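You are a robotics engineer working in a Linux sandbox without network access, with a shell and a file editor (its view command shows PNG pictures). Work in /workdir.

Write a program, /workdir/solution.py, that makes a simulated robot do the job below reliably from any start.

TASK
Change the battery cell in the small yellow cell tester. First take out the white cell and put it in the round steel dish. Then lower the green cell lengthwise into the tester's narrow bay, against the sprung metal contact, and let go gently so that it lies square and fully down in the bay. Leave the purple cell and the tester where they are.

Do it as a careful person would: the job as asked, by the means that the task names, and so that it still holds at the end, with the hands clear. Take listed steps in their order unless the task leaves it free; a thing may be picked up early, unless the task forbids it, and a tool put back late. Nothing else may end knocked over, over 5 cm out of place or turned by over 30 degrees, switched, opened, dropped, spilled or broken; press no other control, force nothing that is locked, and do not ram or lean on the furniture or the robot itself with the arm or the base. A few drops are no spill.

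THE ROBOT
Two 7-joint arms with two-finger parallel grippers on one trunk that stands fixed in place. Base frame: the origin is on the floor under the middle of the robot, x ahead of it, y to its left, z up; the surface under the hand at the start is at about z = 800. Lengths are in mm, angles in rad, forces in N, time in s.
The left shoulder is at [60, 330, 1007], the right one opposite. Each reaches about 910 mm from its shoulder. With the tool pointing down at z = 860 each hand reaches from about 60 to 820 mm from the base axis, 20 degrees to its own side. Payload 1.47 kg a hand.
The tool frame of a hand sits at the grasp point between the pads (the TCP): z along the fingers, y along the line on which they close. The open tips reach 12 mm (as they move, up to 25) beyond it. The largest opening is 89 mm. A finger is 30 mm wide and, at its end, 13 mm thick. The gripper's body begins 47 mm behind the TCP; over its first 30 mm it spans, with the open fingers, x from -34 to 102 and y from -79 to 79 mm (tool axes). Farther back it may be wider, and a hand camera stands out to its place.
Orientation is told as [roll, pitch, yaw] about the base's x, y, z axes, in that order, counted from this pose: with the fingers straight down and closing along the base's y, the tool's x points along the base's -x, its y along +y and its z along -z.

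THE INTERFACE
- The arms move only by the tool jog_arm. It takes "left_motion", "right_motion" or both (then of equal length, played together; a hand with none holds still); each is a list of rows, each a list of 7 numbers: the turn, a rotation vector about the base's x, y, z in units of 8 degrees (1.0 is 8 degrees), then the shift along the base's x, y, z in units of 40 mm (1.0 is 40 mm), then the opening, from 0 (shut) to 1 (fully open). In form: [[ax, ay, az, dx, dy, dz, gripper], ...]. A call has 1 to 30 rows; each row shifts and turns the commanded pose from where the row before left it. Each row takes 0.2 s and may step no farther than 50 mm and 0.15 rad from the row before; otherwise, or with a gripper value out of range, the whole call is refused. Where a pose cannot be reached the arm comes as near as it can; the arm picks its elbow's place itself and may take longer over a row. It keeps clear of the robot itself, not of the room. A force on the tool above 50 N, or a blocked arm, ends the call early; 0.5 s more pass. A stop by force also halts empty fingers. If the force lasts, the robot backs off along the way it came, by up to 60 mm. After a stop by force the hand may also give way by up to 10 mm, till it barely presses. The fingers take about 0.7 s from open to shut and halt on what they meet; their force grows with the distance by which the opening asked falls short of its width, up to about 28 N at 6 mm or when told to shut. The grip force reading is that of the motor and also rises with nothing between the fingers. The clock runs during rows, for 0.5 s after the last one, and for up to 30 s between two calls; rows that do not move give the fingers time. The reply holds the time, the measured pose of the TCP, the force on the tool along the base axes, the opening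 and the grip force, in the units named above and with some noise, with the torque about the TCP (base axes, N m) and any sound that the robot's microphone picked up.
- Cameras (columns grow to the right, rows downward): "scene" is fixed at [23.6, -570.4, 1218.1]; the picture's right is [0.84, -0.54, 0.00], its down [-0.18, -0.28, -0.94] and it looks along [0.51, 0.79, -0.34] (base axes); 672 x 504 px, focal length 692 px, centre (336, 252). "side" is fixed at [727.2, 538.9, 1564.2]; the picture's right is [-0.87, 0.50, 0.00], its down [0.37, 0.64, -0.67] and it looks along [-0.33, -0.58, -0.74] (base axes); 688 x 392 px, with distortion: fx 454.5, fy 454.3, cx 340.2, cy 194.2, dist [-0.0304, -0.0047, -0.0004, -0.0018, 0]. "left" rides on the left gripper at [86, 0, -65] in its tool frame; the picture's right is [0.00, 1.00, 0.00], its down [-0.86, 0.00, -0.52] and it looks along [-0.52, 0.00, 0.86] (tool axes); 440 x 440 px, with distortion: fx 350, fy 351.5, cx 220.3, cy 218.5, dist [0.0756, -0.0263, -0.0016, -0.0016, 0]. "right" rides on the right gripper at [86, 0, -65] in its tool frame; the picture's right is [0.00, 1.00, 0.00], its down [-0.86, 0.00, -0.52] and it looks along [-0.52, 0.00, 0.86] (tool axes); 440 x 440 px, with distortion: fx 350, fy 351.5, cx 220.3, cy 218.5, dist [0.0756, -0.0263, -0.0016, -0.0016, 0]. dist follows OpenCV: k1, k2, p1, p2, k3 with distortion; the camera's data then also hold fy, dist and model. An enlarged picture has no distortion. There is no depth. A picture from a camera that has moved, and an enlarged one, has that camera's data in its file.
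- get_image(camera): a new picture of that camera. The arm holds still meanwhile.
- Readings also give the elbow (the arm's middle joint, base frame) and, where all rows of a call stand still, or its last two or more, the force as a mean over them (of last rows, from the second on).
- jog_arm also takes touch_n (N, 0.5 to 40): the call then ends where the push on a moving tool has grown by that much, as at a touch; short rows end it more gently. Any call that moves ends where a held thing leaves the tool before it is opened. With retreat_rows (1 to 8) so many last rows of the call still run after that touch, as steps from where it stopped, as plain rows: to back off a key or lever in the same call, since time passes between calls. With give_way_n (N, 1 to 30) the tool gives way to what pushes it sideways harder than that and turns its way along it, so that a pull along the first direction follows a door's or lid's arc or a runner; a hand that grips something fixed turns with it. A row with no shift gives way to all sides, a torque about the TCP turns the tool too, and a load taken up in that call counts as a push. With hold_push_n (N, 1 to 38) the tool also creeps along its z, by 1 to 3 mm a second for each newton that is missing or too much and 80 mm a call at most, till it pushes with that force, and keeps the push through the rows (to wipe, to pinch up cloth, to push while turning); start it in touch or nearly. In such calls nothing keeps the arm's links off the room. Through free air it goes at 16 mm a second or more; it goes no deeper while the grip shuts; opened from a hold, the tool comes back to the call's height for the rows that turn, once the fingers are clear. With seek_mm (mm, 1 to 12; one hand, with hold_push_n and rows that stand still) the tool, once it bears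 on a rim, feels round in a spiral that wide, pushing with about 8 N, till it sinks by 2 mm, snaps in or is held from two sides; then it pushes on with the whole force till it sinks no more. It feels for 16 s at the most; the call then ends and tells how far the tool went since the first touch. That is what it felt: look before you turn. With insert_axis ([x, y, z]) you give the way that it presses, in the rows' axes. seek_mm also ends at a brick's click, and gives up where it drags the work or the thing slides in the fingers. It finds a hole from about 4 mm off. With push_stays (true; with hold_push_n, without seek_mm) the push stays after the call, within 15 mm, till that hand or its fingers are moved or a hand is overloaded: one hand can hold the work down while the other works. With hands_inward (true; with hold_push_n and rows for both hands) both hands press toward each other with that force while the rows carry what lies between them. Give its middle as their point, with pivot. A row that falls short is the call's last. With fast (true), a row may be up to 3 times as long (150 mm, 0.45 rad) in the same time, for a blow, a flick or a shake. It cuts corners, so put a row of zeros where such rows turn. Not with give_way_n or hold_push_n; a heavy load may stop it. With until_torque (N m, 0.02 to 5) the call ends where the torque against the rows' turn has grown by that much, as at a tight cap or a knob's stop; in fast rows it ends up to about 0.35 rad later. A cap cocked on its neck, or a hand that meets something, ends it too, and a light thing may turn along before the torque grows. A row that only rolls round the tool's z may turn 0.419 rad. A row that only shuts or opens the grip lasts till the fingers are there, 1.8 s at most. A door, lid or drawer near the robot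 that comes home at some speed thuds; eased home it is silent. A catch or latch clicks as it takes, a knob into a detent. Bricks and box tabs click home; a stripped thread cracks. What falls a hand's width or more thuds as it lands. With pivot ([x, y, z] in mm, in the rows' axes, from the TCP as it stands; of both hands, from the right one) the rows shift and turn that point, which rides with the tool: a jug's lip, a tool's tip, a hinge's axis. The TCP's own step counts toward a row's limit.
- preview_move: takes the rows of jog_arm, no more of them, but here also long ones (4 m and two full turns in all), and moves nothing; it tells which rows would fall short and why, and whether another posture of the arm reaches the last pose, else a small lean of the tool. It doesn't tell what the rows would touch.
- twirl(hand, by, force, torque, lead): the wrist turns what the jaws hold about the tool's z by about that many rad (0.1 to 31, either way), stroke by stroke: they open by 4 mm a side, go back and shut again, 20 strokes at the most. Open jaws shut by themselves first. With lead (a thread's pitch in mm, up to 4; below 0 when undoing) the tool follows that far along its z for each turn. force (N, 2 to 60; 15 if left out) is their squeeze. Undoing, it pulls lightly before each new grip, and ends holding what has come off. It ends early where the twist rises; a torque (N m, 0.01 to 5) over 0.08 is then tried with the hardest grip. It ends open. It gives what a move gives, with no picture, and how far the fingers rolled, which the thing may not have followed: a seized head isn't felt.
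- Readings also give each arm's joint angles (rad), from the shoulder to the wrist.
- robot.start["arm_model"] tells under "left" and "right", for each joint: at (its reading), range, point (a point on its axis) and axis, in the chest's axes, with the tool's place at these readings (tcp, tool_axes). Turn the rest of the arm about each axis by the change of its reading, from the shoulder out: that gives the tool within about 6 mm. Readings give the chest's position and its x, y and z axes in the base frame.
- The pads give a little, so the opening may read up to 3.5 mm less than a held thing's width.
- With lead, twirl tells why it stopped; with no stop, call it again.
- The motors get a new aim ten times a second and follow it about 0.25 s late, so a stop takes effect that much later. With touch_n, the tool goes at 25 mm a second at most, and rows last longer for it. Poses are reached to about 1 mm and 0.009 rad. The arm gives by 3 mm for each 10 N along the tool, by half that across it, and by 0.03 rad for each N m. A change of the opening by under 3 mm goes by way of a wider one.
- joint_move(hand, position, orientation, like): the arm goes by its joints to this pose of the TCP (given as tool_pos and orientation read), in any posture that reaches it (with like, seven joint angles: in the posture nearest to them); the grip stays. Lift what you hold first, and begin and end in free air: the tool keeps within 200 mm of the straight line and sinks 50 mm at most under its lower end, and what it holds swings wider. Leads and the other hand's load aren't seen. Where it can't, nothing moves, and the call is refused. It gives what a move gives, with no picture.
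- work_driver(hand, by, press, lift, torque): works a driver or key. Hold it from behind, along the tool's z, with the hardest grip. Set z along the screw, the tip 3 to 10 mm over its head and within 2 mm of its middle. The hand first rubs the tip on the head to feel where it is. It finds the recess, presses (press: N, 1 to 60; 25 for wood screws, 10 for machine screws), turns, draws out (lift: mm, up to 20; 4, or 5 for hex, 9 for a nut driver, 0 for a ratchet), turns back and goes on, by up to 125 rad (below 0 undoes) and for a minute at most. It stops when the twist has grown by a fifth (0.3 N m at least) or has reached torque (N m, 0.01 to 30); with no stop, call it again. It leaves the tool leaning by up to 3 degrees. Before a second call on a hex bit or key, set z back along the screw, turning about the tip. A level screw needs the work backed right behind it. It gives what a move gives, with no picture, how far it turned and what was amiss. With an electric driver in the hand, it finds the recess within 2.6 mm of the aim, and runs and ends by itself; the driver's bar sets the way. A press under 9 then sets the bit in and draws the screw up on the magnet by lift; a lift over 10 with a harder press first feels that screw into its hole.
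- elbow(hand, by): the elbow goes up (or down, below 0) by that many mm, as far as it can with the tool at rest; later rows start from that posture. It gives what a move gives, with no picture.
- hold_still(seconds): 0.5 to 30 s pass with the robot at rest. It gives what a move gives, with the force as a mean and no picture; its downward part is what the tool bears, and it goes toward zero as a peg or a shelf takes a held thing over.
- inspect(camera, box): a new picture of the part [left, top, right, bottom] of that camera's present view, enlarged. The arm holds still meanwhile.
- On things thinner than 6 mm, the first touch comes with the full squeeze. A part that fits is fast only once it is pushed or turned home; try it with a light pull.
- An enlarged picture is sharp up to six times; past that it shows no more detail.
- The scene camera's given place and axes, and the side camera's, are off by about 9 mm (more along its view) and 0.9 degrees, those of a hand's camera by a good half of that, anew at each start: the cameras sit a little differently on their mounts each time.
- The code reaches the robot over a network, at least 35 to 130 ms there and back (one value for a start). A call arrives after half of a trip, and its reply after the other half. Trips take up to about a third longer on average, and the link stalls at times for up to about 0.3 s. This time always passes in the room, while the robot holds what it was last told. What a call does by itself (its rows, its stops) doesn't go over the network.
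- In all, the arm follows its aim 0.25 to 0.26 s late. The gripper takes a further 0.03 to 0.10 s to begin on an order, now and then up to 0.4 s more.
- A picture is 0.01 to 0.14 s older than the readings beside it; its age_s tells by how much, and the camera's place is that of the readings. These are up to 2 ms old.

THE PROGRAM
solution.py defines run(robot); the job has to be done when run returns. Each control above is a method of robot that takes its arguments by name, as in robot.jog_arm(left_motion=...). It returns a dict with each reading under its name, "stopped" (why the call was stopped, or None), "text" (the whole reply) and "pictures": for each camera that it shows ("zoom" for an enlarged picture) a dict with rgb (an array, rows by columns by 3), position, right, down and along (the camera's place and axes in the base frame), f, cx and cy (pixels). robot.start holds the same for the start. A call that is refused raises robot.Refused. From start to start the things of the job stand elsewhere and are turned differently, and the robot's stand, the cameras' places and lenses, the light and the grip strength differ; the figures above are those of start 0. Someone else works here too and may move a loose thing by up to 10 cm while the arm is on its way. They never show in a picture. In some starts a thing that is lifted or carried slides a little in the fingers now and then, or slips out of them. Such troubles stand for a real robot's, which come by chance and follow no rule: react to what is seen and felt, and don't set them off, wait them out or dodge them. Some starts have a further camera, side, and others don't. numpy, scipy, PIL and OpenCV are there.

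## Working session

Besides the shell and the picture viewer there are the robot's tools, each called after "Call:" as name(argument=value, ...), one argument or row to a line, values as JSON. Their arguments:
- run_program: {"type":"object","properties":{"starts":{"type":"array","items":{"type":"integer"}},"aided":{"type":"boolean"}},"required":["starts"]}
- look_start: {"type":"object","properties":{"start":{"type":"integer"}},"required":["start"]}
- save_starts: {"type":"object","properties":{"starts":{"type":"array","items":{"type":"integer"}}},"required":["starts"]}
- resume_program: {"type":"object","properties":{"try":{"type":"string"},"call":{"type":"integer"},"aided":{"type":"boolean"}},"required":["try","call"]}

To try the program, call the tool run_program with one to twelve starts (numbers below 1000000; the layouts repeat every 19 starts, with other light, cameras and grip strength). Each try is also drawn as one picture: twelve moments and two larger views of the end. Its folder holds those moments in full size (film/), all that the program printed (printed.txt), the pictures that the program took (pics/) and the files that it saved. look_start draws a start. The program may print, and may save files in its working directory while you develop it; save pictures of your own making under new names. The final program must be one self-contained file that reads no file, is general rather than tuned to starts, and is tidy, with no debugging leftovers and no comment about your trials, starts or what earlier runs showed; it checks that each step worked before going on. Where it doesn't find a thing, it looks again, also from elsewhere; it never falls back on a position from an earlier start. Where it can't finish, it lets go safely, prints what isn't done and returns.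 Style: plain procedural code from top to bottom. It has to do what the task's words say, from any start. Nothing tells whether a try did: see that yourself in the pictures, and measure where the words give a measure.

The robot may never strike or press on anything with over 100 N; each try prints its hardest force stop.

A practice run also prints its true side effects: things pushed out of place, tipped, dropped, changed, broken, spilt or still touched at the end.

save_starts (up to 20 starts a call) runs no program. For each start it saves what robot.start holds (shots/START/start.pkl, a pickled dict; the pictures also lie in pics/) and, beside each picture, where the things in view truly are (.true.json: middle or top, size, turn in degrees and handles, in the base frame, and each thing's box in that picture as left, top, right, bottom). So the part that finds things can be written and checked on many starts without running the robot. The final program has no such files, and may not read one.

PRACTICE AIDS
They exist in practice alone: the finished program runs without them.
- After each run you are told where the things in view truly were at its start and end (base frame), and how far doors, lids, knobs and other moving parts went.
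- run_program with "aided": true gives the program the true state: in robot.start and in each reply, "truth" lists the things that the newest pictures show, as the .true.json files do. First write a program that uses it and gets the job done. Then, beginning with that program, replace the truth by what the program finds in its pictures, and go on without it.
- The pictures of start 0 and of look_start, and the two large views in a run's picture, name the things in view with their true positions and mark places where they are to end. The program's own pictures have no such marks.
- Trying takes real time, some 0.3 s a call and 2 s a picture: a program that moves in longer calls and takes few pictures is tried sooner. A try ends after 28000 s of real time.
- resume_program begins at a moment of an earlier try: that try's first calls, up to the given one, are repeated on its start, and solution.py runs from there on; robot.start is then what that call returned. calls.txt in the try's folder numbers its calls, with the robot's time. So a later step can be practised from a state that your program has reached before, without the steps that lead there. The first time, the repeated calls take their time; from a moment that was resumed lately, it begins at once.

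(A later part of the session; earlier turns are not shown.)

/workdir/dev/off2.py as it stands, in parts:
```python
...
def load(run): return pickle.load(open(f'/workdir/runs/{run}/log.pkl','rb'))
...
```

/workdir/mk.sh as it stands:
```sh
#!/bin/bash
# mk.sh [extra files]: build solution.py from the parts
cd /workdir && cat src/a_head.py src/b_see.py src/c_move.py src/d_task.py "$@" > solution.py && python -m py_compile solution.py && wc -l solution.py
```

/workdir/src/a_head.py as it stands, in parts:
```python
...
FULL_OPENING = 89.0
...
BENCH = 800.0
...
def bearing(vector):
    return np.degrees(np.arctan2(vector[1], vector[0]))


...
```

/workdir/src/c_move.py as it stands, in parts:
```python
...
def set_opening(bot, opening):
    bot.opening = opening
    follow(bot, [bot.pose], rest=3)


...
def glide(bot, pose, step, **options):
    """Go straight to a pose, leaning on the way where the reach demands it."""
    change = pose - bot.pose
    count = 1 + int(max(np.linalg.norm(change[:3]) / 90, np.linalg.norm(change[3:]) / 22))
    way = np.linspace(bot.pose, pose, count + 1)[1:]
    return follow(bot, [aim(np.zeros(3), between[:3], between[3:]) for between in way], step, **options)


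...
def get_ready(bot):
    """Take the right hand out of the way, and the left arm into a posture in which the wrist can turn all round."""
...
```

Call:
run_program(
  starts=[114,115,116,117,118,119,120,121,122,123],
)

```text
start 114: the program ran to its end; ended at 372 s after 201 calls; force stops 0; side effects: none; picture: runs/022_start114/film.png
truly, at the start (base frame, mm): white battery cell middle [689.0, 171.0, 823.0], turned -90.0 degrees; dish top [360.0, -51.0, 814.0], turned 128.0 degrees; green battery cell middle [570.0, 121.0, 807.0], turned -24.0 degrees; tester bay top [669.0, 171.0, 816.0], turned -90.0 degrees; steel parts dish middle [360.0, -51.0, 821.0], turned 128.0 degrees; kitchen scale tare button middle [514.0, 385.0, 819.0], slid to -0.0 (shut 0.0, open 2.0); grey resin ball cup middle [620.0, 270.0, 806.0], turned -90.0 degrees; cell tester key middle [638.0, 142.0, 818.0], slid to -0.0 (shut 0.0, open 2.0); sprung contact middle [669.0, 195.0, 824.0], slid to -0.0 (shut 0.0, open 5.0); cell tester middle [660.0, 170.0, 814.0], turned -90.0 degrees; kitchen scale middle [600.0, 440.0, 809.0], turned -90.0 degrees; white resin ball cup middle [700.0, 280.0, 806.0], turned -90.0 degrees; lab beaker middle [710.0, -95.0, 847.0], turned -90.0 degrees; purple battery cell middle [659.0, 50.0, 807.0], turned -90.0 degrees
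truly, at the end (base frame, mm): white battery cell middle [381.0, -39.0, 821.0], turned -91.0 degrees; dish top [360.0, -51.0, 814.0], turned 128.0 degrees; green battery cell middle [670.0, 169.0, 823.0], turned -90.0 degrees; tester bay top [670.0, 171.0, 816.0], turned -90.0 degrees; steel parts dish middle [360.0, -51.0, 821.0], turned 128.0 degrees; cell tester key middle [639.0, 141.0, 818.0], slid to -0.0 (shut 0.0, open 2.0); purple battery cell middle [659.0, 50.0, 807.0], turned -90.0 degrees; cell tester middle [661.0, 169.0, 814.0], turned -90.0 degrees; sprung contact middle [670.0, 197.0, 824.0], slid to 2.4 (shut 0.0, open 5.0); lab beaker middle [710.0, -95.0, 847.0], turned -90.0 degrees; grey resin ball cup middle [620.0, 270.0, 806.0], turned -90.0 degrees; ultrasonic bath start key middle [817.0, 35.0, 867.0], slid to -0.0 (shut 0.0, open 2.0); white resin ball cup middle [700.0, 280.0, 806.0], turned -90.0 degrees; kitchen scale tare button middle [514.0, 385.0, 819.0], slid to -0.0 (shut 0.0, open 2.0)
truly, parts that move: kitchen scale tare button slides from 0 (shut) to 2 (open) mm: -0 at the start, -0 to -0 on the way, -0 at the end; cell tester key slides from 0 (shut) to 2 (open) mm: -0 at the start, -0 to -0 on the way, -0 at the end; sprung contact slides from 0 (shut) to 5 (open) mm: -0 at the start, -0 to 2.5 on the way, 2.4 at the end; ultrasonic bath start key slides from 0 (shut) to 2 (open) mm: -0 at the start, -0 to -0 on the way, -0 at the end; curing time dial turns from 0 (shut) to 180 (open) degrees: 0 at the start, 0 to 0 on the way, 0 at the end; curing box start key slides from 0 (shut) to 2 (open) mm: -0 at the start, -0 to -0 on the way, -0 at the end; curing box lid turns from 0 (shut) to 100 (open) degrees: -0 at the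 start, -0 to -0 on the way, -0 at the end; ultrasonic bath lid turns from 0 (shut) to 105 (open) degrees: 105 at the start, 105 to 105 on the way, 105 at the end
Done: the white cell is in the dish and the green cell is seated in the bay.

start 115: the program ran to its end; ended at 174 s after 97 calls; force stops 0; side effects: none; picture: runs/022_start115/film.png
truly, at the start (base frame, mm): white battery cell middle [739.0, 221.0, 823.0], turned -90.0 degrees; dish top [507.0, -52.0, 814.0], turned -111.0 degrees; green battery cell middle [627.0, 165.0, 807.0], turned 17.0 degrees; tester bay top [719.0, 221.0, 816.0], turned -90.0 degrees; steel parts dish middle [507.0, -52.0, 821.0], turned -111.0 degrees
truly, at the end (base frame, mm): white battery cell middle [508.0, -52.0, 821.0], turned -90.0 degrees; dish top [507.0, -52.0, 814.0], turned -111.0 degrees; green battery cell middle [719.0, 220.0, 823.0], turned -90.0 degrees; tester bay top [721.0, 222.0, 816.0], turned -90.0 degrees; steel parts dish middle [507.0, -52.0, 821.0], turned -111.0 degrees; purple battery cell middle [709.0, 100.0, 807.0], turned -90.0 degrees; cell tester key middle [690.0, 193.0, 818.0], slid to -0.0 (shut 0.0, open 2.0); lab beaker middle [760.0, -45.0, 847.0], turned -90.0 degrees; cell tester middle [712.0, 220.0, 814.0], turned -90.0 degrees; sprung contact middle [721.0, 248.0, 824.0], slid to 2.4 (shut 0.0, open 5.0); grey resin ball cup middle [670.0, 320.0, 806.0], turned -90.0 degrees; ultrasonic bath start key middle [868.0, 90.0, 867.0], slid to -0.0 (shut 0.0, open 2.0)
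truly, parts that move: cell tester key slides from 0 (shut) to 2 (open) mm: -0 at the start, -0 to -0 on the way, -0 at the end; sprung contact slides from 0 (shut) to 5 (open) mm: -0 at the start, -0 to 2.5 on the way, 2.4 at the end; ultrasonic bath start key slides from 0 (shut) to 2 (open) mm: -0 at the start, -0 to -0 on the way, -0 at the end; curing time dial turns from 0 (shut) to 180 (open) degrees: 0 at the start, 0 to 0 on the way, 0 at the end; kitchen scale tare button slides from 0 (shut) to 2 (open) mm: -0 at the start, -0 to -0 on the way, -0 at the end; curing box start key slides from 0 (shut) to 2 (open) mm: -0 at the start, -0 to -0 on the way, -0 at the end; ultrasonic bath lid turns from 0 (shut) to 105 (open) degrees: 105 at the start, 105 to 105 on the way, 105 at the end
Done: the white cell is in the dish and the green cell is seated in the bay.

start 116: the program ran to its end; ended at 317 s after 165 calls; force stops 0; side effects: none; picture: runs/022_start116/film.png
truly, at the start (base frame, mm): white battery cell middle [739.0, 222.0, 823.0], turned -90.0 degrees; dish top [408.0, 56.0, 814.0], turned -56.0 degrees; green battery cell middle [627.0, 162.0, 807.0], turned 16.0 degrees; tester bay top [719.0, 222.0, 816.0], turned -90.0 degrees; steel parts dish middle [408.0, 56.0, 821.0], turned -56.0 degrees; kitchen scale tare button middle [564.0, 435.0, 819.0], slid to -0.0 (shut 0.0, open 2.0); grey resin ball cup middle [670.0, 320.0, 806.0], turned -90.0 degrees; cell tester key middle [688.0, 192.0, 818.0], slid to -0.0 (shut 0.0, open 2.0)
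truly, at the end (base frame, mm): white battery cell middle [409.0, 58.0, 821.0], turned 0.0 degrees; dish top [408.0, 56.0, 814.0], turned -55.0 degrees; green battery cell middle [720.0, 218.0, 823.0], turned -90.0 degrees; tester bay top [719.0, 220.0, 816.0], turned -90.0 degrees; steel parts dish middle [408.0, 56.0, 821.0], turned -55.0 degrees; purple battery cell middle [709.0, 100.0, 807.0], turned -90.0 degrees; cell tester key middle [688.0, 190.0, 818.0], slid to -0.0 (shut 0.0, open 2.0); lab beaker middle [760.0, -45.0, 847.0], turned -90.0 degrees; cell tester middle [710.0, 218.0, 814.0], turned -90.0 degrees; sprung contact middle [720.0, 246.0, 824.0], slid to 2.4 (shut 0.0, open 5.0); grey resin ball cup middle [670.0, 320.0, 806.0], turned -90.0 degrees; ultrasonic bath start key middle [868.0, 83.0, 867.0], slid to -0.0 (shut 0.0, open 2.0)
truly, parts that move: kitchen scale tare button slides from 0 (shut) to 2 (open) mm: -0 at the start, -0 to -0 on the way, -0 at the end; cell tester key slides from 0 (shut) to 2 (open) mm: -0 at the start, -0 to -0 on the way, -0 at the end; sprung contact slides from 0 (shut) to 5 (open) mm: -0 at the start, -0 to 2.5 on the way, 2.4 at the end; ultrasonic bath start key slides from 0 (shut) to 2 (open) mm: -0 at the start, -0 to -0 on the way, -0 at the end; curing time dial turns from 0 (shut) to 180 (open) degrees: 0 at the start, 0 to 0 on the way, 0 at the end; curing box start key slides from 0 (shut) to 2 (open) mm: -0 at the start, -0 to -0 on the way, -0 at the end; ultrasonic bath lid turns from 0 (shut) to 105 (open) degrees: 105 at the start, 104.8 to 105 on the way, 105 at the end; alcohol spray trigger turns from 0 (shut) to 20 (open) degrees: -0 at the start, -0 to -0 on the way, -0 at the end
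Done: the white cell is in the dish and the green cell is seated in the bay.

start 117: the program ran to its end; ended at 199 s after 116 calls; force stops 0; side effects: none; picture: runs/022_start117/film.png
truly, at the start (base frame, mm): white battery cell middle [689.0, 171.0, 823.0], turned -90.0 degrees; dish top [482.0, -91.0, 814.0], turned -160.0 degrees; green battery cell middle [478.0, 102.0, 807.0], turned -37.0 degrees; tester bay top [669.0, 171.0, 816.0], turned -90.0 degrees; steel parts dish middle [482.0, -91.0, 821.0], turned -160.0 degrees; kitchen scale tare button middle [514.0, 385.0, 819.0], slid to -0.0 (shut 0.0, open 2.0); lab beaker middle [710.0, -95.0, 847.0], turned -90.0 degrees; purple battery cell middle [659.0, 50.0, 807.0], turned -90.0 degrees; cell tester key middle [638.0, 142.0, 818.0], slid to -0.0 (shut 0.0, open 2.0); grey resin ball cup middle [620.0, 270.0, 806.0], turned -90.0 degrees
truly, at the end (base frame, mm): white battery cell middle [483.0, -92.0, 821.0], turned -90.0 degrees; dish top [482.0, -91.0, 814.0], turned -160.0 degrees; green battery cell middle [671.0, 170.0, 823.0], turned -90.0 degrees; tester bay top [671.0, 171.0, 816.0], turned -90.0 degrees; steel parts dish middle [482.0, -91.0, 821.0], turned -160.0 degrees; cell tester key middle [640.0, 142.0, 818.0], slid to -0.0 (shut 0.0, open 2.0); purple battery cell middle [659.0, 50.0, 807.0], turned -90.0 degrees; cell tester middle [662.0, 170.0, 814.0], turned -90.0 degrees; sprung contact middle [671.0, 198.0, 824.0], slid to 2.4 (shut 0.0, open 5.0); lab beaker middle [710.0, -95.0, 847.0], turned -90.0 degrees; grey resin ball cup middle [620.0, 270.0, 806.0], turned -90.0 degrees; ultrasonic bath start key middle [818.0, 40.0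, 867.0], slid to -0.0 (shut 0.0, open 2.0); white resin ball cup middle [700.0, 280.0, 806.0], turned -90.0 degrees; kitchen scale tare button middle [514.0, 385.0, 819.0], slid to -0.0 (shut 0.0, open 2.0)
truly, parts that move: kitchen scale tare button slides from 0 (shut) to 2 (open) mm: -0 at the start, -0 to -0 on the way, -0 at the end; cell tester key slides from 0 (shut) to 2 (open) mm: -0 at the start, -0 to -0 on the way, -0 at the end; sprung contact slides from 0 (shut) to 5 (open) mm: -0 at the start, -0 to 2.5 on the way, 2.4 at the end; ultrasonic bath start key slides from 0 (shut) to 2 (open) mm: -0 at the start, -0 to -0 on the way, -0 at the end; curing time dial turns from 0 (shut) to 180 (open) degrees: 0 at the start, 0 to 0 on the way, 0 at the end; curing box start key slides from 0 (shut) to 2 (open) mm: -0 at the start, -0 to -0 on the way, -0 at the end; curing box lid turns from 0 (shut) to 100 (open) degrees: -0 at the start, -0 to -0 on the way, -0 at the end; ultrasonic bath lid turns from 0 (shut) to 105 (open) degrees: 105 at the start, 105 to 105 on the way, 105 at the end
Done: the white cell is in the dish and the green cell is seated in the bay.

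start 118: the program ran to its end; ended at 207 s after 107 calls; force stops 0; side effects: none; picture: runs/022_start118/film.png
truly, at the start (base frame, mm): white battery cell middle [689.0, 171.0, 823.0], turned -90.0 degrees; dish top [455.0, -116.0, 814.0], turned -100.0 degrees; green battery cell middle [565.0, 81.0, 807.0], turned 142.0 degrees; tester bay top [669.0, 171.0, 816.0], turned -90.0 degrees; kitchen scale tare button middle [514.0, 385.0, 819.0], slid to -0.0 (shut 0.0, open 2.0); steel parts dish middle [455.0, -116.0, 821.0], turned -100.0 degrees; grey resin ball cup middle [620.0, 270.0, 806.0], turned -90.0 degrees; cell tester key middle [638.0, 142.0, 818.0], slid to -0.0 (shut 0.0, open 2.0); kitchen scale middle [600.0, 440.0, 809.0], turned -90.0 degrees; sprung contact middle [669.0, 195.0, 824.0], slid to -0.0 (shut 0.0, open 5.0); cell tester middle [660.0, 170.0, 814.0], turned -90.0 degrees; white resin ball cup middle [700.0, 280.0, 806.0], turned -90.0 degrees; lab beaker middle [710.0, -95.0, 847.0], turned -90.0 degrees; purple battery cell middle [659.0, 50.0, 807.0], turned -90.0 degrees
truly, at the end (base frame, mm): white battery cell middle [455.0, -118.0, 821.0], turned -90.0 degrees; dish top [455.0, -116.0, 814.0], turned -100.0 degrees; green battery cell middle [670.0, 169.0, 823.0], turned -90.0 degrees; tester bay top [670.0, 170.0, 816.0], turned -90.0 degrees; steel parts dish middle [455.0, -116.0, 821.0], turned -100.0 degrees; cell tester key middle [638.0, 141.0, 818.0], slid to -0.0 (shut 0.0, open 2.0); purple battery cell middle [659.0, 50.0, 807.0], turned -90.0 degrees; cell tester middle [661.0, 169.0, 814.0], turned -90.0 degrees; sprung contact middle [670.0, 197.0, 824.0], slid to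 2.4 (shut 0.0, open 5.0); lab beaker middle [710.0, -95.0, 847.0], turned -90.0 degrees; grey resin ball cup middle [620.0, 270.0, 806.0], turned -90.0 degrees; ultrasonic bath start key middle [818.0, 40.0, 867.0], slid to -0.0 (shut 0.0, open 2.0); white resin ball cup middle [700.0, 280.0, 806.0], turned -90.0 degrees; kitchen scale tare button middle [514.0, 385.0, 819.0], slid to -0.0 (shut 0.0, open 2.0)
truly, parts that move: kitchen scale tare button slides from 0 (shut) to 2 (open) mm: -0 at the start, -0 to -0 on the way, -0 at the end; cell tester key slides from 0 (shut) to 2 (open) mm: -0 at the start, -0 to -0 on the way, -0 at the end; sprung contact slides from 0 (shut) to 5 (open) mm: -0 at the start, -0 to 2.5 on the way, 2.4 at the end; ultrasonic bath start key slides from 0 (shut) to 2 (open) mm: -0 at the start, -0 to -0 on the way, -0 at the end; curing time dial turns from 0 (shut) to 180 (open) degrees: 0 at the start, 0 to 0 on the way, 0 at the end; curing box start key slides from 0 (shut) to 2 (open) mm: -0 at the start, -0 to -0 on the way, -0 at the end; curing box lid turns from 0 (shut) to 100 (open) degrees: -0 at the start, -0 to -0 on the way, -0 at the end
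Done: the white cell is in the dish and the green cell is seated in the bay.

start 119: the program ran to its end; ended at 183 s after 102 calls; force stops 0; side effects: none; picture: runs/022_start119/film.png
truly, at the start (base frame, mm): white battery cell middle [689.0, 171.0, 823.0], turned -90.0 degrees; dish top [338.0, -69.0, 814.0], turned 84.0 degrees; green battery cell middle [552.0, 133.0, 807.0], turned -72.0 degrees; tester bay top [669.0, 171.0, 816.0], turned -90.0 degrees; kitchen scale tare button middle [514.0, 385.0, 819.0], slid to -0.0 (shut 0.0, open 2.0); steel parts dish middle [338.0, -69.0, 821.0], turned 84.0 degrees; grey resin ball cup middle [620.0, 270.0, 806.0], turned -90.0 degrees; cell tester key middle [638.0, 142.0, 818.0], slid to -0.0 (shut 0.0, open 2.0); sprung contact middle [669.0, 195.0, 824.0], slid to -0.0 (shut 0.0, open 5.0); cell tester middle [660.0, 170.0, 814.0], turned -90.0 degrees; kitchen scale middle [600.0, 440.0, 809.0], turned -90.0 degrees; white resin ball cup middle [700.0, 280.0, 806.0], turned -90.0 degrees; purple battery cell middle [659.0, 50.0, 807.0], turned -90.0 degrees; lab beaker middle [710.0, -95.0, 847.0], turned -90.0 degrees; curing time dial middle [772.0, 315.0, 826.0], turned to 0.0 degrees (shut 0.0, open 180.0)
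truly, at the end (base frame, mm): white battery cell middle [337.0, -69.0, 821.0], turned -90.0 degrees; dish top [338.0, -69.0, 814.0], turned 84.0 degrees; green battery cell middle [670.0, 170.0, 823.0], turned -90.0 degrees; tester bay top [670.0, 172.0, 816.0], turned -90.0 degrees; cell tester key middle [639.0, 142.0, 818.0], slid to -0.0 (shut 0.0, open 2.0); purple battery cell middle [659.0, 50.0, 807.0], turned -90.0 degrees; steel parts dish middle [338.0, -69.0, 821.0], turned 84.0 degrees; cell tester middle [661.0, 170.0, 814.0], turned -90.0 degrees; sprung contact middle [669.0, 198.0, 824.0], slid to 2.4 (shut 0.0, open 5.0); lab beaker middle [710.0, -95.0, 847.0], turned -90.0 degrees; grey resin ball cup middle [620.0, 270.0, 806.0], turned -90.0 degrees; white resin ball cup middle [700.0, 280.0, 806.0], turned -90.0 degrees; kitchen scale tare button middle [514.0, 385.0, 819.0], slid to -0.0 (shut 0.0, open 2.0)
truly, parts that move: kitchen scale tare button slides from 0 (shut) to 2 (open) mm: -0 at the start, -0 to -0 on the way, -0 at the end; cell tester key slides from 0 (shut) to 2 (open) mm: -0 at the start, -0 to -0 on the way, -0 at the end; sprung contact slides from 0 (shut) to 5 (open) mm: -0 at the start, -0 to 2.5 on the way, 2.4 at the end; curing time dial turns from 0 (shut) to 180 (open) degrees: 0 at the start, 0 to 0 on the way, 0 at the end; ultrasonic bath start key slides from 0 (shut) to 2 (open) mm: -0 at the start, -0 to -0 on the way, -0 at the end; curing box start key slides from 0 (shut) to 2 (open) mm: -0 at the start, -0 to -0 on the way, -0 at the end
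Done: the white cell is in the dish and the green cell is seated in the bay.

start 120: the program ran to its end; ended at 175 s after 98 calls; force stops 0; side effects: none; picture: runs/022_start120/film.png
truly, at the start (base frame, mm): white battery cell middle [739.0, 221.0, 823.0], turned -90.0 degrees; dish top [528.0, -62.0, 814.0], turned -26.0 degrees; green battery cell middle [629.0, 185.0, 807.0], turned -170.0 degrees; tester bay top [719.0, 221.0, 816.0], turned -90.0 degrees; steel parts dish middle [528.0, -62.0, 821.0], turned -26.0 degrees; kitchen scale tare button middle [564.0, 435.0, 819.0], slid to -0.0 (shut 0.0, open 2.0); cell tester key middle [688.0, 192.0, 818.0], slid to -0.0 (shut 0.0, open 2.0); grey resin ball cup middle [670.0, 320.0, 806.0], turned -90.0 degrees; sprung contact middle [719.0, 245.0, 824.0], slid to -0.0 (shut 0.0, open 5.0); cell tester middle [710.0, 220.0, 814.0], turned -90.0 degrees; lab beaker middle [760.0, -45.0, 847.0], turned -90.0 degrees; purple battery cell middle [709.0, 100.0, 807.0], turned -90.0 degrees
truly, at the end (base frame, mm): white battery cell middle [531.0, -63.0, 821.0], turned -90.0 degrees; dish top [528.0, -62.0, 814.0], turned -26.0 degrees; green battery cell middle [719.0, 220.0, 823.0], turned -90.0 degrees; tester bay top [720.0, 222.0, 816.0], turned -90.0 degrees; steel parts dish middle [528.0, -62.0, 821.0], turned -26.0 degrees; purple battery cell middle [709.0, 100.0, 807.0], turned -90.0 degrees; cell tester key middle [689.0, 192.0, 818.0], slid to -0.0 (shut 0.0, open 2.0); lab beaker middle [760.0, -45.0, 847.0], turned -90.0 degrees; cell tester middle [711.0, 220.0, 814.0], turned -90.0 degrees; sprung contact middle [720.0, 248.0, 824.0], slid to 2.4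 (shut 0.0, open 5.0); grey resin ball cup middle [670.0, 320.0, 806.0], turned -90.0 degrees; ultrasonic bath start key middle [868.0, 90.0, 867.0], slid to -0.0 (shut 0.0, open 2.0)
truly, parts that move: kitchen scale tare button slides from 0 (shut) to 2 (open) mm: -0 at the start, -0 to -0 on the way, -0 at the end; cell tester key slides from 0 (shut) to 2 (open) mm: -0 at the start, -0 to -0 on the way, -0 at the end; sprung contact slides from 0 (shut) to 5 (open) mm: -0 at the start, -0 to 2.5 on the way, 2.4 at the end; ultrasonic bath start key slides from 0 (shut) to 2 (open) mm: -0 at the start, -0 to -0 on the way, -0 at the end; curing time dial turns from 0 (shut) to 180 (open) degrees: 0 at the start, 0 to 0 on the way, 0 at the end; curing box start key slides from 0 (shut) to 2 (open) mm: -0 at the start, -0 to -0 on the way, -0 at the end; curing box lid turns from 0 (shut) to 100 (open) degrees: -0 at the start, -0 to -0 on the way, -0 at the end; ultrasonic bath lid turns from 0 (shut) to 105 (open) degrees: 105 at the start, 105 to 105 on the way, 105 at the end
Done: the white cell is in the dish and the green cell is seated in the bay.

start 121: the program ran to its end; ended at 175 s after 95 calls; force stops 0; side effects: none; picture: runs/022_start121/film.png
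truly, at the start (base frame, mm): white battery cell middle [689.0, 171.0, 823.0], turned -90.0 degrees; dish top [499.0, -102.0, 814.0], turned -44.0 degrees; green battery cell middle [569.0, 109.0, 807.0], turned -31.0 degrees; tester bay top [669.0, 171.0, 816.0], turned -90.0 degrees; steel parts dish middle [499.0, -102.0, 821.0], turned -44.0 degrees; kitchen scale tare button middle [514.0, 385.0, 819.0], slid to -0.0 (shut 0.0, open 2.0); lab beaker middle [710.0, -95.0, 847.0], turned -90.0 degrees; purple battery cell middle [659.0, 50.0, 807.0], turned -90.0 degrees; cell tester key middle [638.0, 142.0, 818.0], slid to -0.0 (shut 0.0, open 2.0)
truly, at the end (base frame, mm): white battery cell middle [501.0, -103.0, 821.0], turned -90.0 degrees; dish top [499.0, -102.0, 814.0], turned -44.0 degrees; green battery cell middle [670.0, 169.0, 823.0], turned -90.0 degrees; tester bay top [669.0, 171.0, 816.0], turned -90.0 degrees; steel parts dish middle [499.0, -102.0, 821.0], turned -44.0 degrees; cell tester key middle [638.0, 141.0, 818.0], slid to -0.0 (shut 0.0, open 2.0); purple battery cell middle [659.0, 50.0, 807.0], turned -90.0 degrees; cell tester middle [660.0, 169.0, 814.0], turned -90.0 degrees; sprung contact middle [669.0, 197.0, 824.0], slid to 2.4 (shut 0.0, open 5.0); lab beaker middle [710.0, -95.0, 847.0], turned -90.0 degrees; grey resin ball cup middle [620.0, 270.0, 806.0], turned -90.0 degrees; ultrasonic bath start key middle [818.0, 40.0, 867.0], slid to -0.0 (shut 0.0, open 2.0); white resin ball cup middle [700.0, 280.0, 806.0], turned -90.0 degrees; kitchen scale tare button middle [514.0, 385.0, 819.0], slid to -0.0 (shut 0.0, open 2.0)
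truly, parts that move: kitchen scale tare button slides from 0 (shut) to 2 (open) mm: -0 at the start, -0 to -0 on the way, -0 at the end; cell tester key slides from 0 (shut) to 2 (open) mm: -0 at the start, -0 to -0 on the way, -0 at the end; sprung contact slides from 0 (shut) to 5 (open) mm: -0 at the start, -0 to 2.5 on the way, 2.4 at the end; ultrasonic bath start key slides from 0 (shut) to 2 (open) mm: -0 at the start, -0 to -0 on the way, -0 at the end; curing time dial turns from 0 (shut) to 180 (open) degrees: 0 at the start, 0 to 0 on the way, 0 at the end; curing box start key slides from 0 (shut) to 2 (open) mm: -0 at the start, -0 to -0 on the way, -0 at the end; curing box lid turns from 0 (shut) to 100 (open) degrees: -0 at the start, -0 to -0 on the way, -0 at the end
Done: the white cell is in the dish and the green cell is seated in the bay.

start 122: the program ran to its end; ended at 208 s after 112 calls; force stops 0; side effects: none; picture: runs/022_start122/film.png
truly, at the start (base frame, mm): white battery cell middle [689.0, 171.0, 823.0], turned -90.0 degrees; dish top [379.0, 20.0, 814.0], turned -21.0 degrees; green battery cell middle [555.0, 79.0, 807.0], turned 8.0 degrees; tester bay top [669.0, 171.0, 816.0], turned -90.0 degrees; steel parts dish middle [379.0, 20.0, 821.0], turned -21.0 degrees; purple battery cell middle [659.0, 50.0, 807.0], turned -90.0 degrees; lab beaker middle [710.0, -95.0, 847.0], turned -90.0 degrees; cell tester key middle [638.0, 142.0, 818.0], slid to -0.0 (shut 0.0, open 2.0); cell tester middle [660.0, 170.0, 814.0], turned -90.0 degrees; sprung contact middle [669.0, 195.0, 824.0], slid to -0.0 (shut 0.0, open 5.0); ultrasonic bath start key middle [818.0, 40.0, 867.0], slid to -0.0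 (shut 0.0, open 2.0); kitchen scale tare button middle [514.0, 385.0, 819.0], slid to -0.0 (shut 0.0, open 2.0); grey resin ball cup middle [620.0, 270.0, 806.0], turned -90.0 degrees
truly, at the end (base frame, mm): white battery cell middle [379.0, 19.0, 821.0], turned -90.0 degrees; dish top [379.0, 20.0, 814.0], turned -21.0 degrees; green battery cell middle [669.0, 171.0, 823.0], turned -90.0 degrees; tester bay top [669.0, 173.0, 816.0], turned -90.0 degrees; steel parts dish middle [379.0, 20.0, 821.0], turned -21.0 degrees; cell tester key middle [638.0, 143.0, 818.0], slid to -0.0 (shut 0.0, open 2.0); purple battery cell middle [659.0, 50.0, 807.0], turned -90.0 degrees; cell tester middle [660.0, 171.0, 814.0], turned -90.0 degrees; sprung contact middle [669.0, 199.0, 824.0], slid to 2.4 (shut 0.0, open 5.0); lab beaker middle [710.0, -95.0, 847.0], turned -90.0 degrees; grey resin ball cup middle [620.0, 270.0, 806.0], turned -90.0 degrees; ultrasonic bath start key middle [818.0, 40.0, 867.0], slid to -0.0 (shut 0.0, open 2.0); white resin ball cup middle [700.0, 280.0, 806.0], turned -90.0 degrees; kitchen scale tare button middle [514.0, 385.0, 819.0], slid to -0.0 (shut 0.0, open 2.0)
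truly, parts that move: cell tester key slides from 0 (shut) to 2 (open) mm: -0 at the start, -0 to -0 on the way, -0 at the end; sprung contact slides from 0 (shut) to 5 (open) mm: -0 at the start, -0 to 2.5 on the way, 2.4 at the end; ultrasonic bath start key slides from 0 (shut) to 2 (open) mm: -0 at the start, -0 to -0 on the way, -0 at the end; kitchen scale tare button slides from 0 (shut) to 2 (open) mm: -0 at the start, -0 to -0 on the way, -0 at the end; curing time dial turns from 0 (shut) to 180 (open) degrees: 0 at the start, 0 to 0 on the way, 0 at the end; curing box start key slides from 0 (shut) to 2 (open) mm: -0 at the start, -0 to -0 on the way, -0 at the end; curing box lid turns from 0 (shut) to 100 (open) degrees: -0 at the start, -0 to -0 on the way, -0 at the end; ultrasonic bath lid turns from 0 (shut) to 105 (open) degrees: 105 at the start, 105 to 105 on the way, 105 at the end
Done: the white cell is in the dish and the green cell is seated in the bay.

start 123: the program ran to its end; ended at 221 s after 115 calls; force stops 0; side effects: none; picture: runs/022_start123/film.png
truly, at the start (base frame, mm): white battery cell middle [689.0, 121.0, 823.0], turned -90.0 degrees; dish top [439.0, -63.0, 814.0], turned -162.0 degrees; green battery cell middle [581.0, 37.0, 807.0], turned 152.0 degrees; tester bay top [669.0, 121.0, 816.0], turned -90.0 degrees; steel parts dish middle [439.0, -63.0, 821.0], turned -162.0 degrees; kitchen scale tare button middle [514.0, 335.0, 819.0], slid to -0.0 (shut 0.0, open 2.0); grey resin ball cup middle [620.0, 220.0, 806.0], turned -90.0 degrees; cell tester key middle [638.0, 92.0, 818.0], slid to -0.0 (shut 0.0, open 2.0); sprung contact middle [669.0, 145.0, 824.0], slid to -0.0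 (shut 0.0, open 5.0); cell tester middle [660.0, 120.0, 814.0], turned -90.0 degrees; kitchen scale middle [600.0, 390.0, 809.0], turned -90.0 degrees; purple battery cell middle [659.0, 0.0, 807.0], turned -90.0 degrees; white resin ball cup middle [700.0, 230.0, 806.0], turned -90.0 degrees; lab beaker middle [710.0, -145.0, 847.0], turned -90.0 degrees; curing time dial middle [772.0, 265.0, 826.0], turned to 0.0 degrees (shut 0.0, open 180.0)
truly, at the end (base frame, mm): white battery cell middle [441.0, -63.0, 821.0], turned -90.0 degrees; dish top [439.0, -63.0, 814.0], turned -162.0 degrees; green battery cell middle [669.0, 120.0, 823.0], turned -90.0 degrees; tester bay top [670.0, 122.0, 816.0], turned -90.0 degrees; steel parts dish middle [439.0, -63.0, 821.0], turned -162.0 degrees; cell tester key middle [639.0, 92.0, 818.0], slid to -0.0 (shut 0.0, open 2.0); purple battery cell middle [659.0, 0.0, 807.0], turned -90.0 degrees; cell tester middle [661.0, 120.0, 814.0], turned -90.0 degrees; sprung contact middle [670.0, 148.0, 824.0], slid to 2.4 (shut 0.0, open 5.0); grey resin ball cup middle [620.0, 220.0, 806.0], turned -90.0 degrees; lab beaker middle [710.0, -145.0, 847.0], turned -90.0 degrees; kitchen scale tare button middle [514.0, 335.0, 819.0], slid to -0.0 (shut 0.0, open 2.0); white resin ball cup middle [700.0, 230.0, 806.0], turned -90.0 degrees; ultrasonic bath start key middle [818.0, -10.0, 867.0], slid to -0.0 (shut 0.0, open 2.0); curing time dial middle [772.0, 265.0, 826.0], turned to 0.0 degrees (shut 0.0, open 180.0)
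truly, parts that move: kitchen scale tare button slides from 0 (shut) to 2 (open) mm: -0 at the start, -0 to -0 on the way, -0 at the end; cell tester key slides from 0 (shut) to 2 (open) mm: -0 at the start, -0 to -0 on the way, -0 at the end; sprung contact slides from 0 (shut) to 5 (open) mm: -0 at the start, -0 to 2.5 on the way, 2.4 at the end; curing time dial turns from 0 (shut) to 180 (open) degrees: 0 at the start, 0 to 0 on the way, 0 at the end; ultrasonic bath start key slides from 0 (shut) to 2 (open) mm: -0 at the start, -0 to -0 on the way, -0 at the end; curing box start key slides from 0 (shut) to 2 (open) mm: -0 at the start, -0 to -0 on the way, -0 at the end; curing box lid turns from 0 (shut) to 100 (open) degrees: -0 at the start, -0 to -0 on the way, -0 at the end; ultrasonic bath lid turns from 0 (shut) to 105 (open) degrees: 105 at the start, 105 to 105 on the way, 105 at the end
Done: the white cell is in the dish and the green cell is seated in the bay.
```

```bash
cd /workdir && ls runs/022_start114 runs/022_start114/pics | head -20; head -c 1200 runs/022_start114/calls.txt; echo; grep -c . runs/022_start114/calls.txt
```

```text
runs/022_start114:
calls.txt
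film
film.png
pics
printed.txt
solution.py

runs/022_start114/pics:
000_left.json
000_left.png
000_right.json
000_right.png
000_scene.json
000_scene.png
000_side.json
000_side.png
005_zoom.json
005_zoom.png
007_zoom.json
1 2.5 s jog_arm
2 4.5 s joint_move
3 5.6 s jog_arm
4 5.6 s inspect
5 8.4 s jog_arm
6 8.4 s inspect
7 9.7 s jog_arm
8 9.8 s inspect
9 14.9 s jog_arm
10 15.0 s inspect
11 18.0 s jog_arm
12 18.1 s inspect
13 19.7 s jog_arm
14 23.0 s jog_arm
15 26.1 s jog_arm
16 26.1 s inspect
17 27.7 s jog_arm
18 29.4 s jog_arm
19 32.6 s jog_arm
20 32.6 s inspect
21 34.2 s jog_arm
22 36.3 s jog_arm
23 40.1 s jog_arm
24 40.2 s inspect
25 42.0 s jog_arm
26 45.3 s jog_arm
27 48.8 s jog_arm
28 48.8 s inspect
29 50.6 s jog_arm
30 52.4 s jog_arm
31 55.8 s jog_arm
32 55.9 s inspect
33 57.7 s jog_arm
34 63.4 s jog_arm
35 63.5 s inspect
36 67.0 s jog_arm
37 67.0 s inspect
38 71.1 s jog_arm
39 71.3 s inspect
40 74.7 s jog_arm
41 77.9 s jog_arm
42 77.9 s inspect
43 80.2 s jog_arm
44 80.3 s inspect
45 81.5 s jog_arm
46 83.3 s jog_arm
47 86.2 s jog_arm
48 87.9 s jog_arm
49 88.7 s jog_arm
50 89.4 s jog_arm
51 91.2 s jog_arm
52 93.2 s jog_arm
53 95.0 s jog_arm
54 98.9 s jog_arm
55 101.1 s jog_arm
56 101.1 s inspect
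57 102.5 s jog_arm
58 105.8 s jog_arm
59 108.0 s jog_arm
60 108.1 s inspect
61 109.5 s jog_arm
62 112.8 s jog_arm
63 112.8 s inspect
64 116.2 s jog_arm
65 118.0 s jog_arm
66 119.3 s jog_arm
67 119.4 s ins
201
```

View /workdir/runs/022_start114/film.png

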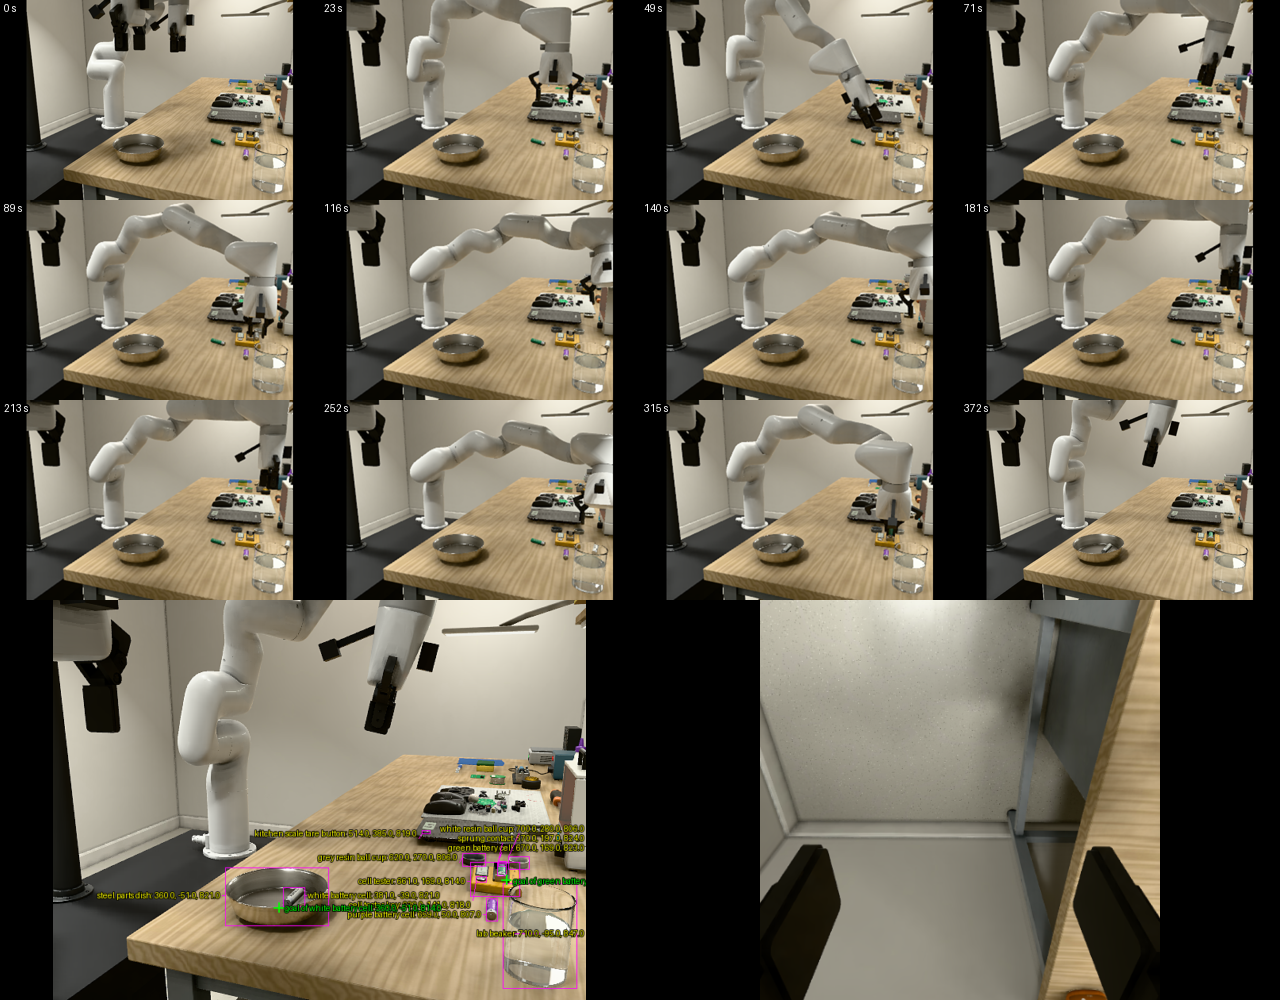

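```bash
cd /workdir && cat runs/022_start114/pics/056_zoom.json | head -c 600; echo; cat > dev/zooms.py <<'EOF'
import sys,glob,json,cv2,numpy as np
run,a,b,cols,size=sys.argv[1],*map(int,sys.argv[2:6])
T={int(l.split()[0]):l.split()[1] for l in open(f'/workdir/runs/{run}/calls.txt')}
out=[]
for f in sorted(glob.glob(f'/workdir/runs/{run}/pics/*_zoom.png')):
    n=int(f.split('/')[-1][:3])
    if a<=n<=b:
        im=cv2.resize(cv2.imread(f),(size,size),interpolation=cv2.INTER_AREA); j=json.load(open(f[:-3]+'json'))
        cv2.putText(im,f"{n} {np.round(j['position']).astype(int).tolist()}",(3,12),0,.4,(0,0,255),1,cv2.LINE_AA); out.append(im)
while len(out)%cols: out.append(np.zeros_like(out[0]))
cv2.imwrite('/workdir/pics/t.png',np.vstack([np.hstack(out[i:i+cols]) for i in range(0,len(out),cols)]))
EOF
python dev/zooms.py 022_start114 39 150 7 180
```

```text
cat: runs/022_start114/pics/056_zoom.json: No such file or directory
```

View /workdir/pics/t.png

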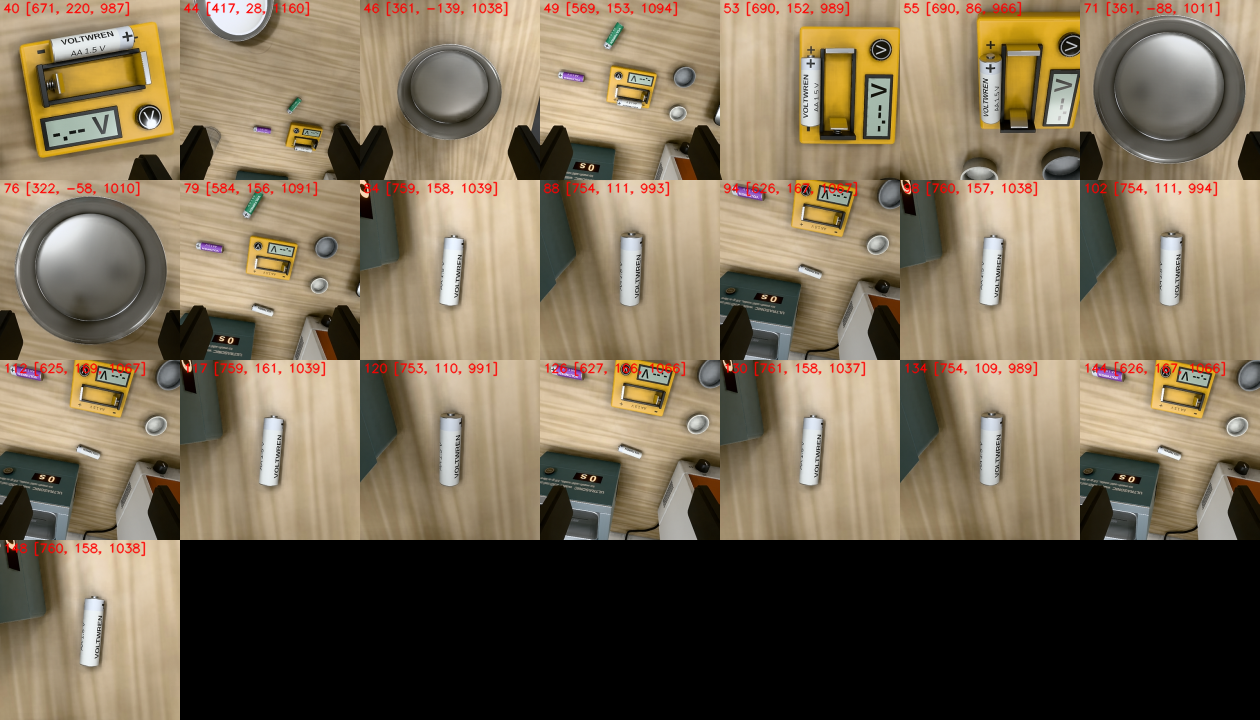

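```bash
cd /workdir && python dev/zooms.py 022_start116 50 175 7 180; python - <<'EOF'
import json,glob,numpy as np
for run,a,b in (('022_start114',79,175),('022_start116',50,175)):
    for f in sorted(glob.glob(f'/workdir/runs/{run}/pics/*_zoom.json')):
        n=int(f.split('/')[-1][:3]); j=json.load(open(f))
        if a<=n<=b and j['position'][0]>700:
            p=np.array(j['position']); al=np.array(j['along']); print(run[-3:],n,p.round(),(p+al*(807-p[2])/al[2]).round())
EOF
```

```text
114 84 [ 759.  158. 1039.] [798. 177. 807.]
114 88 [754. 111. 993.] [794. 191. 807.]
114 98 [ 760.  157. 1038.] [799. 177. 807.]
114 102 [754. 111. 994.] [795. 190. 807.]
114 117 [ 759.  161. 1039.] [798. 179. 807.]
114 120 [753. 110. 991.] [792. 189. 807.]
114 130 [ 761.  158. 1037.] [797. 177. 807.]
114 134 [754. 109. 989.] [790. 187. 807.]
114 148 [ 760.  158. 1038.] [797. 176. 807.]
114 151 [753. 108. 987.] [791. 186. 807.]
114 166 [734.  97. 998.] [747. 116. 807.]
114 168 [718.  32. 951.] [743. 114. 807.]
116 54 [737. 203. 991.] [737. 222. 807.]
116 56 [738. 136. 967.] [739. 233. 807.]
116 86 [823. 180. 971.] [861. 192. 807.]
116 90 [823. 171. 988.] [867. 195. 807.]
116 105 [820. 182. 968.] [861. 194. 807.]
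116 109 [821. 164. 984.] [868. 197. 807.]
116 112 [ 784.  105. 1089.] [861. 193. 807.]
116 116 [819. 182. 970.] [856. 194. 807.]
116 119 [817. 159. 979.] [859. 197. 807.]
116 150 [708. 187. 952.] [625. 162. 807.]
116 159 [708. 185. 896.] [657. 171. 807.]
116 163 [718. 150. 958.] [718. 242. 807.]
116 166 [717. 111. 907.] [718. 227. 807.]
116 173 [718. 151. 957.] [718. 243. 807.]
```

View /workdir/pics/t.png

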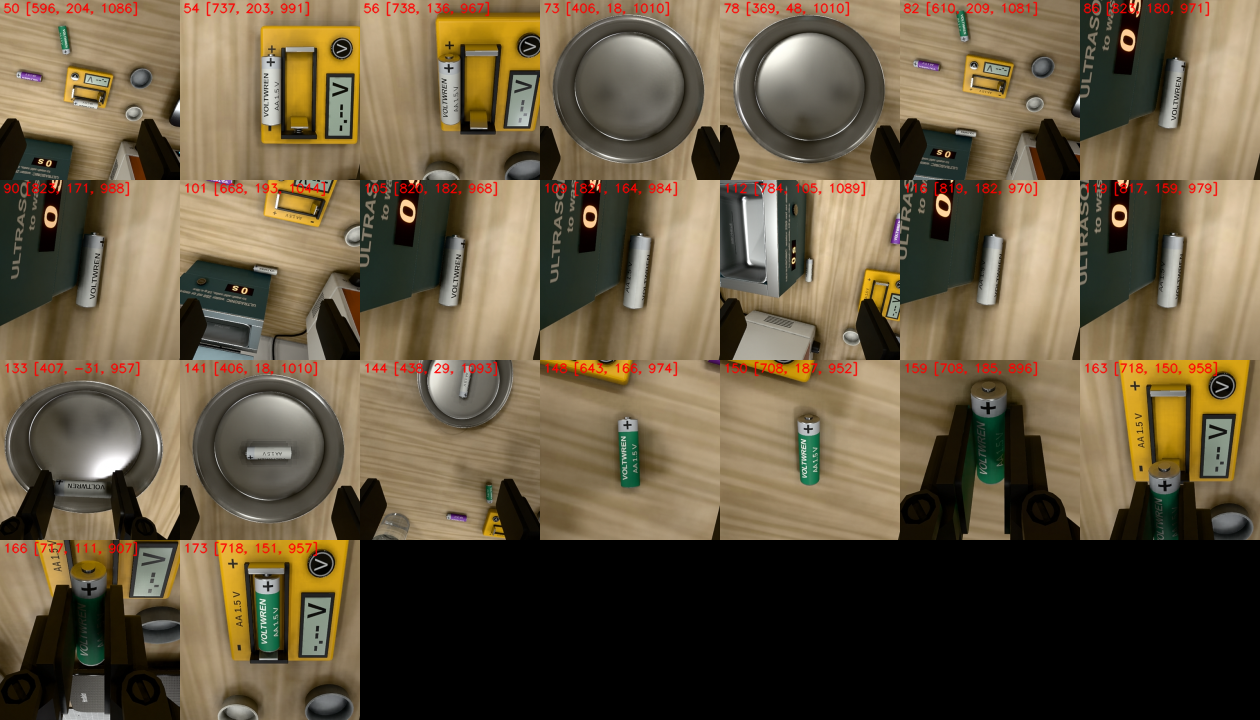

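```bash
cd /workdir && cat > dev/exp_shape.py <<'EOF'

import pickle
def run(robot):
    bot = SimpleNamespace(robot=robot, opening=FULL_OPENING, width=FULL_OPENING, mount=np.zeros(6), white=np.ones(3), bench=BENCH)
    get_ready(bot); out = []
    c = np.array(robot.start['pictures']['scene']['position']); al = np.array(robot.start['pictures']['scene']['along'])
    p = np.array([450., -20, 1010]); b = bearing(p - c)
    for yaw, op in ((b, 89), (b, 62), (b, 28), (b + 90, 28)):
        bot.opening = op; glide(bot, np.r_[p, 0, 0, yaw], 30); set_opening(bot, op)
        out.append((robot.get_image(camera='scene')['pictures']['scene'], bot.measured.copy(), op))
    pickle.dump(out, open('shape.pkl', 'wb'))
EOF
./mk.sh dev/exp_shape.py
```

```text
924 solution.py
```

Call:
run_program(
  starts=[0],
  aided=true,
)

```text
start 0: the program ran to its end; ended at 20 s after 14 calls; force stops 0; side effects: none; picture: runs/023_start0/film.png
truly, at the start (base frame, mm): white battery cell middle [689.0, 171.0, 823.0], turned -90.0 degrees; dish top [360.0, -51.0, 814.0], turned 128.0 degrees; green battery cell middle [570.0, 121.0, 807.0], turned -24.0 degrees; tester bay top [669.0, 171.0, 816.0], turned -90.0 degrees; kitchen scale tare button middle [514.0, 385.0, 819.0], slid to -0.0 (shut 0.0, open 2.0); steel parts dish middle [360.0, -51.0, 821.0], turned 128.0 degrees; grey resin ball cup middle [620.0, 270.0, 806.0], turned -90.0 degrees; kitchen scale middle [600.0, 440.0, 809.0], turned -90.0 degrees; sprung contact middle [669.0, 195.0, 824.0], slid to -0.0 (shut 0.0, open 5.0); cell tester key middle [638.0, 142.0, 818.0], slid to -0.0 (shut 0.0, open 2.0); cell tester middle [660.0, 170.0, 814.0], turned -90.0 degrees; white resin ball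 cup middle [700.0, 280.0, 806.0], turned -90.0 degrees; lab beaker middle [710.0, -95.0, 847.0], turned -90.0 degrees; purple battery cell middle [659.0, 50.0, 807.0], turned -90.0 degrees; curing time dial middle [772.0, 315.0, 826.0], turned to 0.0 degrees (shut 0.0, open 180.0)
truly, at the end (base frame, mm): white battery cell middle [689.0, 171.0, 823.0], turned -90.0 degrees; dish top [360.0, -51.0, 814.0], turned 128.0 degrees; green battery cell middle [570.0, 121.0, 807.0], turned -24.0 degrees; tester bay top [669.0, 171.0, 816.0], turned -90.0 degrees; steel parts dish middle [360.0, -51.0, 821.0], turned 128.0 degrees; purple battery cell middle [659.0, 50.0, 807.0], turned -90.0 degrees; cell tester key middle [638.0, 142.0, 818.0], slid to -0.0 (shut 0.0, open 2.0); lab beaker middle [710.0, -95.0, 847.0], turned -90.0 degrees; cell tester middle [660.0, 170.0, 814.0], turned -90.0 degrees; sprung contact middle [669.0, 195.0, 824.0], slid to -0.0 (shut 0.0, open 5.0); grey resin ball cup middle [620.0, 270.0, 806.0], turned -90.0 degrees; ultrasonic bath start key middle [818.0, 40.0, 867.0], slid to -0.0 (shut 0.0, open 2.0); white resin ball cup middle [700.0, 280.0, 806.0], turned -90.0 degrees
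truly, parts that move: kitchen scale tare button slides from 0 (shut) to 2 (open) mm: -0 at the start, -0 to -0 on the way, -0 at the end; sprung contact slides from 0 (shut) to 5 (open) mm: -0 at the start, -0 to -0 on the way, -0 at the end; cell tester key slides from 0 (shut) to 2 (open) mm: -0 at the start, -0 to -0 on the way, -0 at the end; curing time dial turns from 0 (shut) to 180 (open) degrees: 0 at the start, 0 to 0 on the way, 0 at the end; ultrasonic bath start key slides from 0 (shut) to 2 (open) mm: -0 at the start, -0 to -0 on the way, -0 at the end
```

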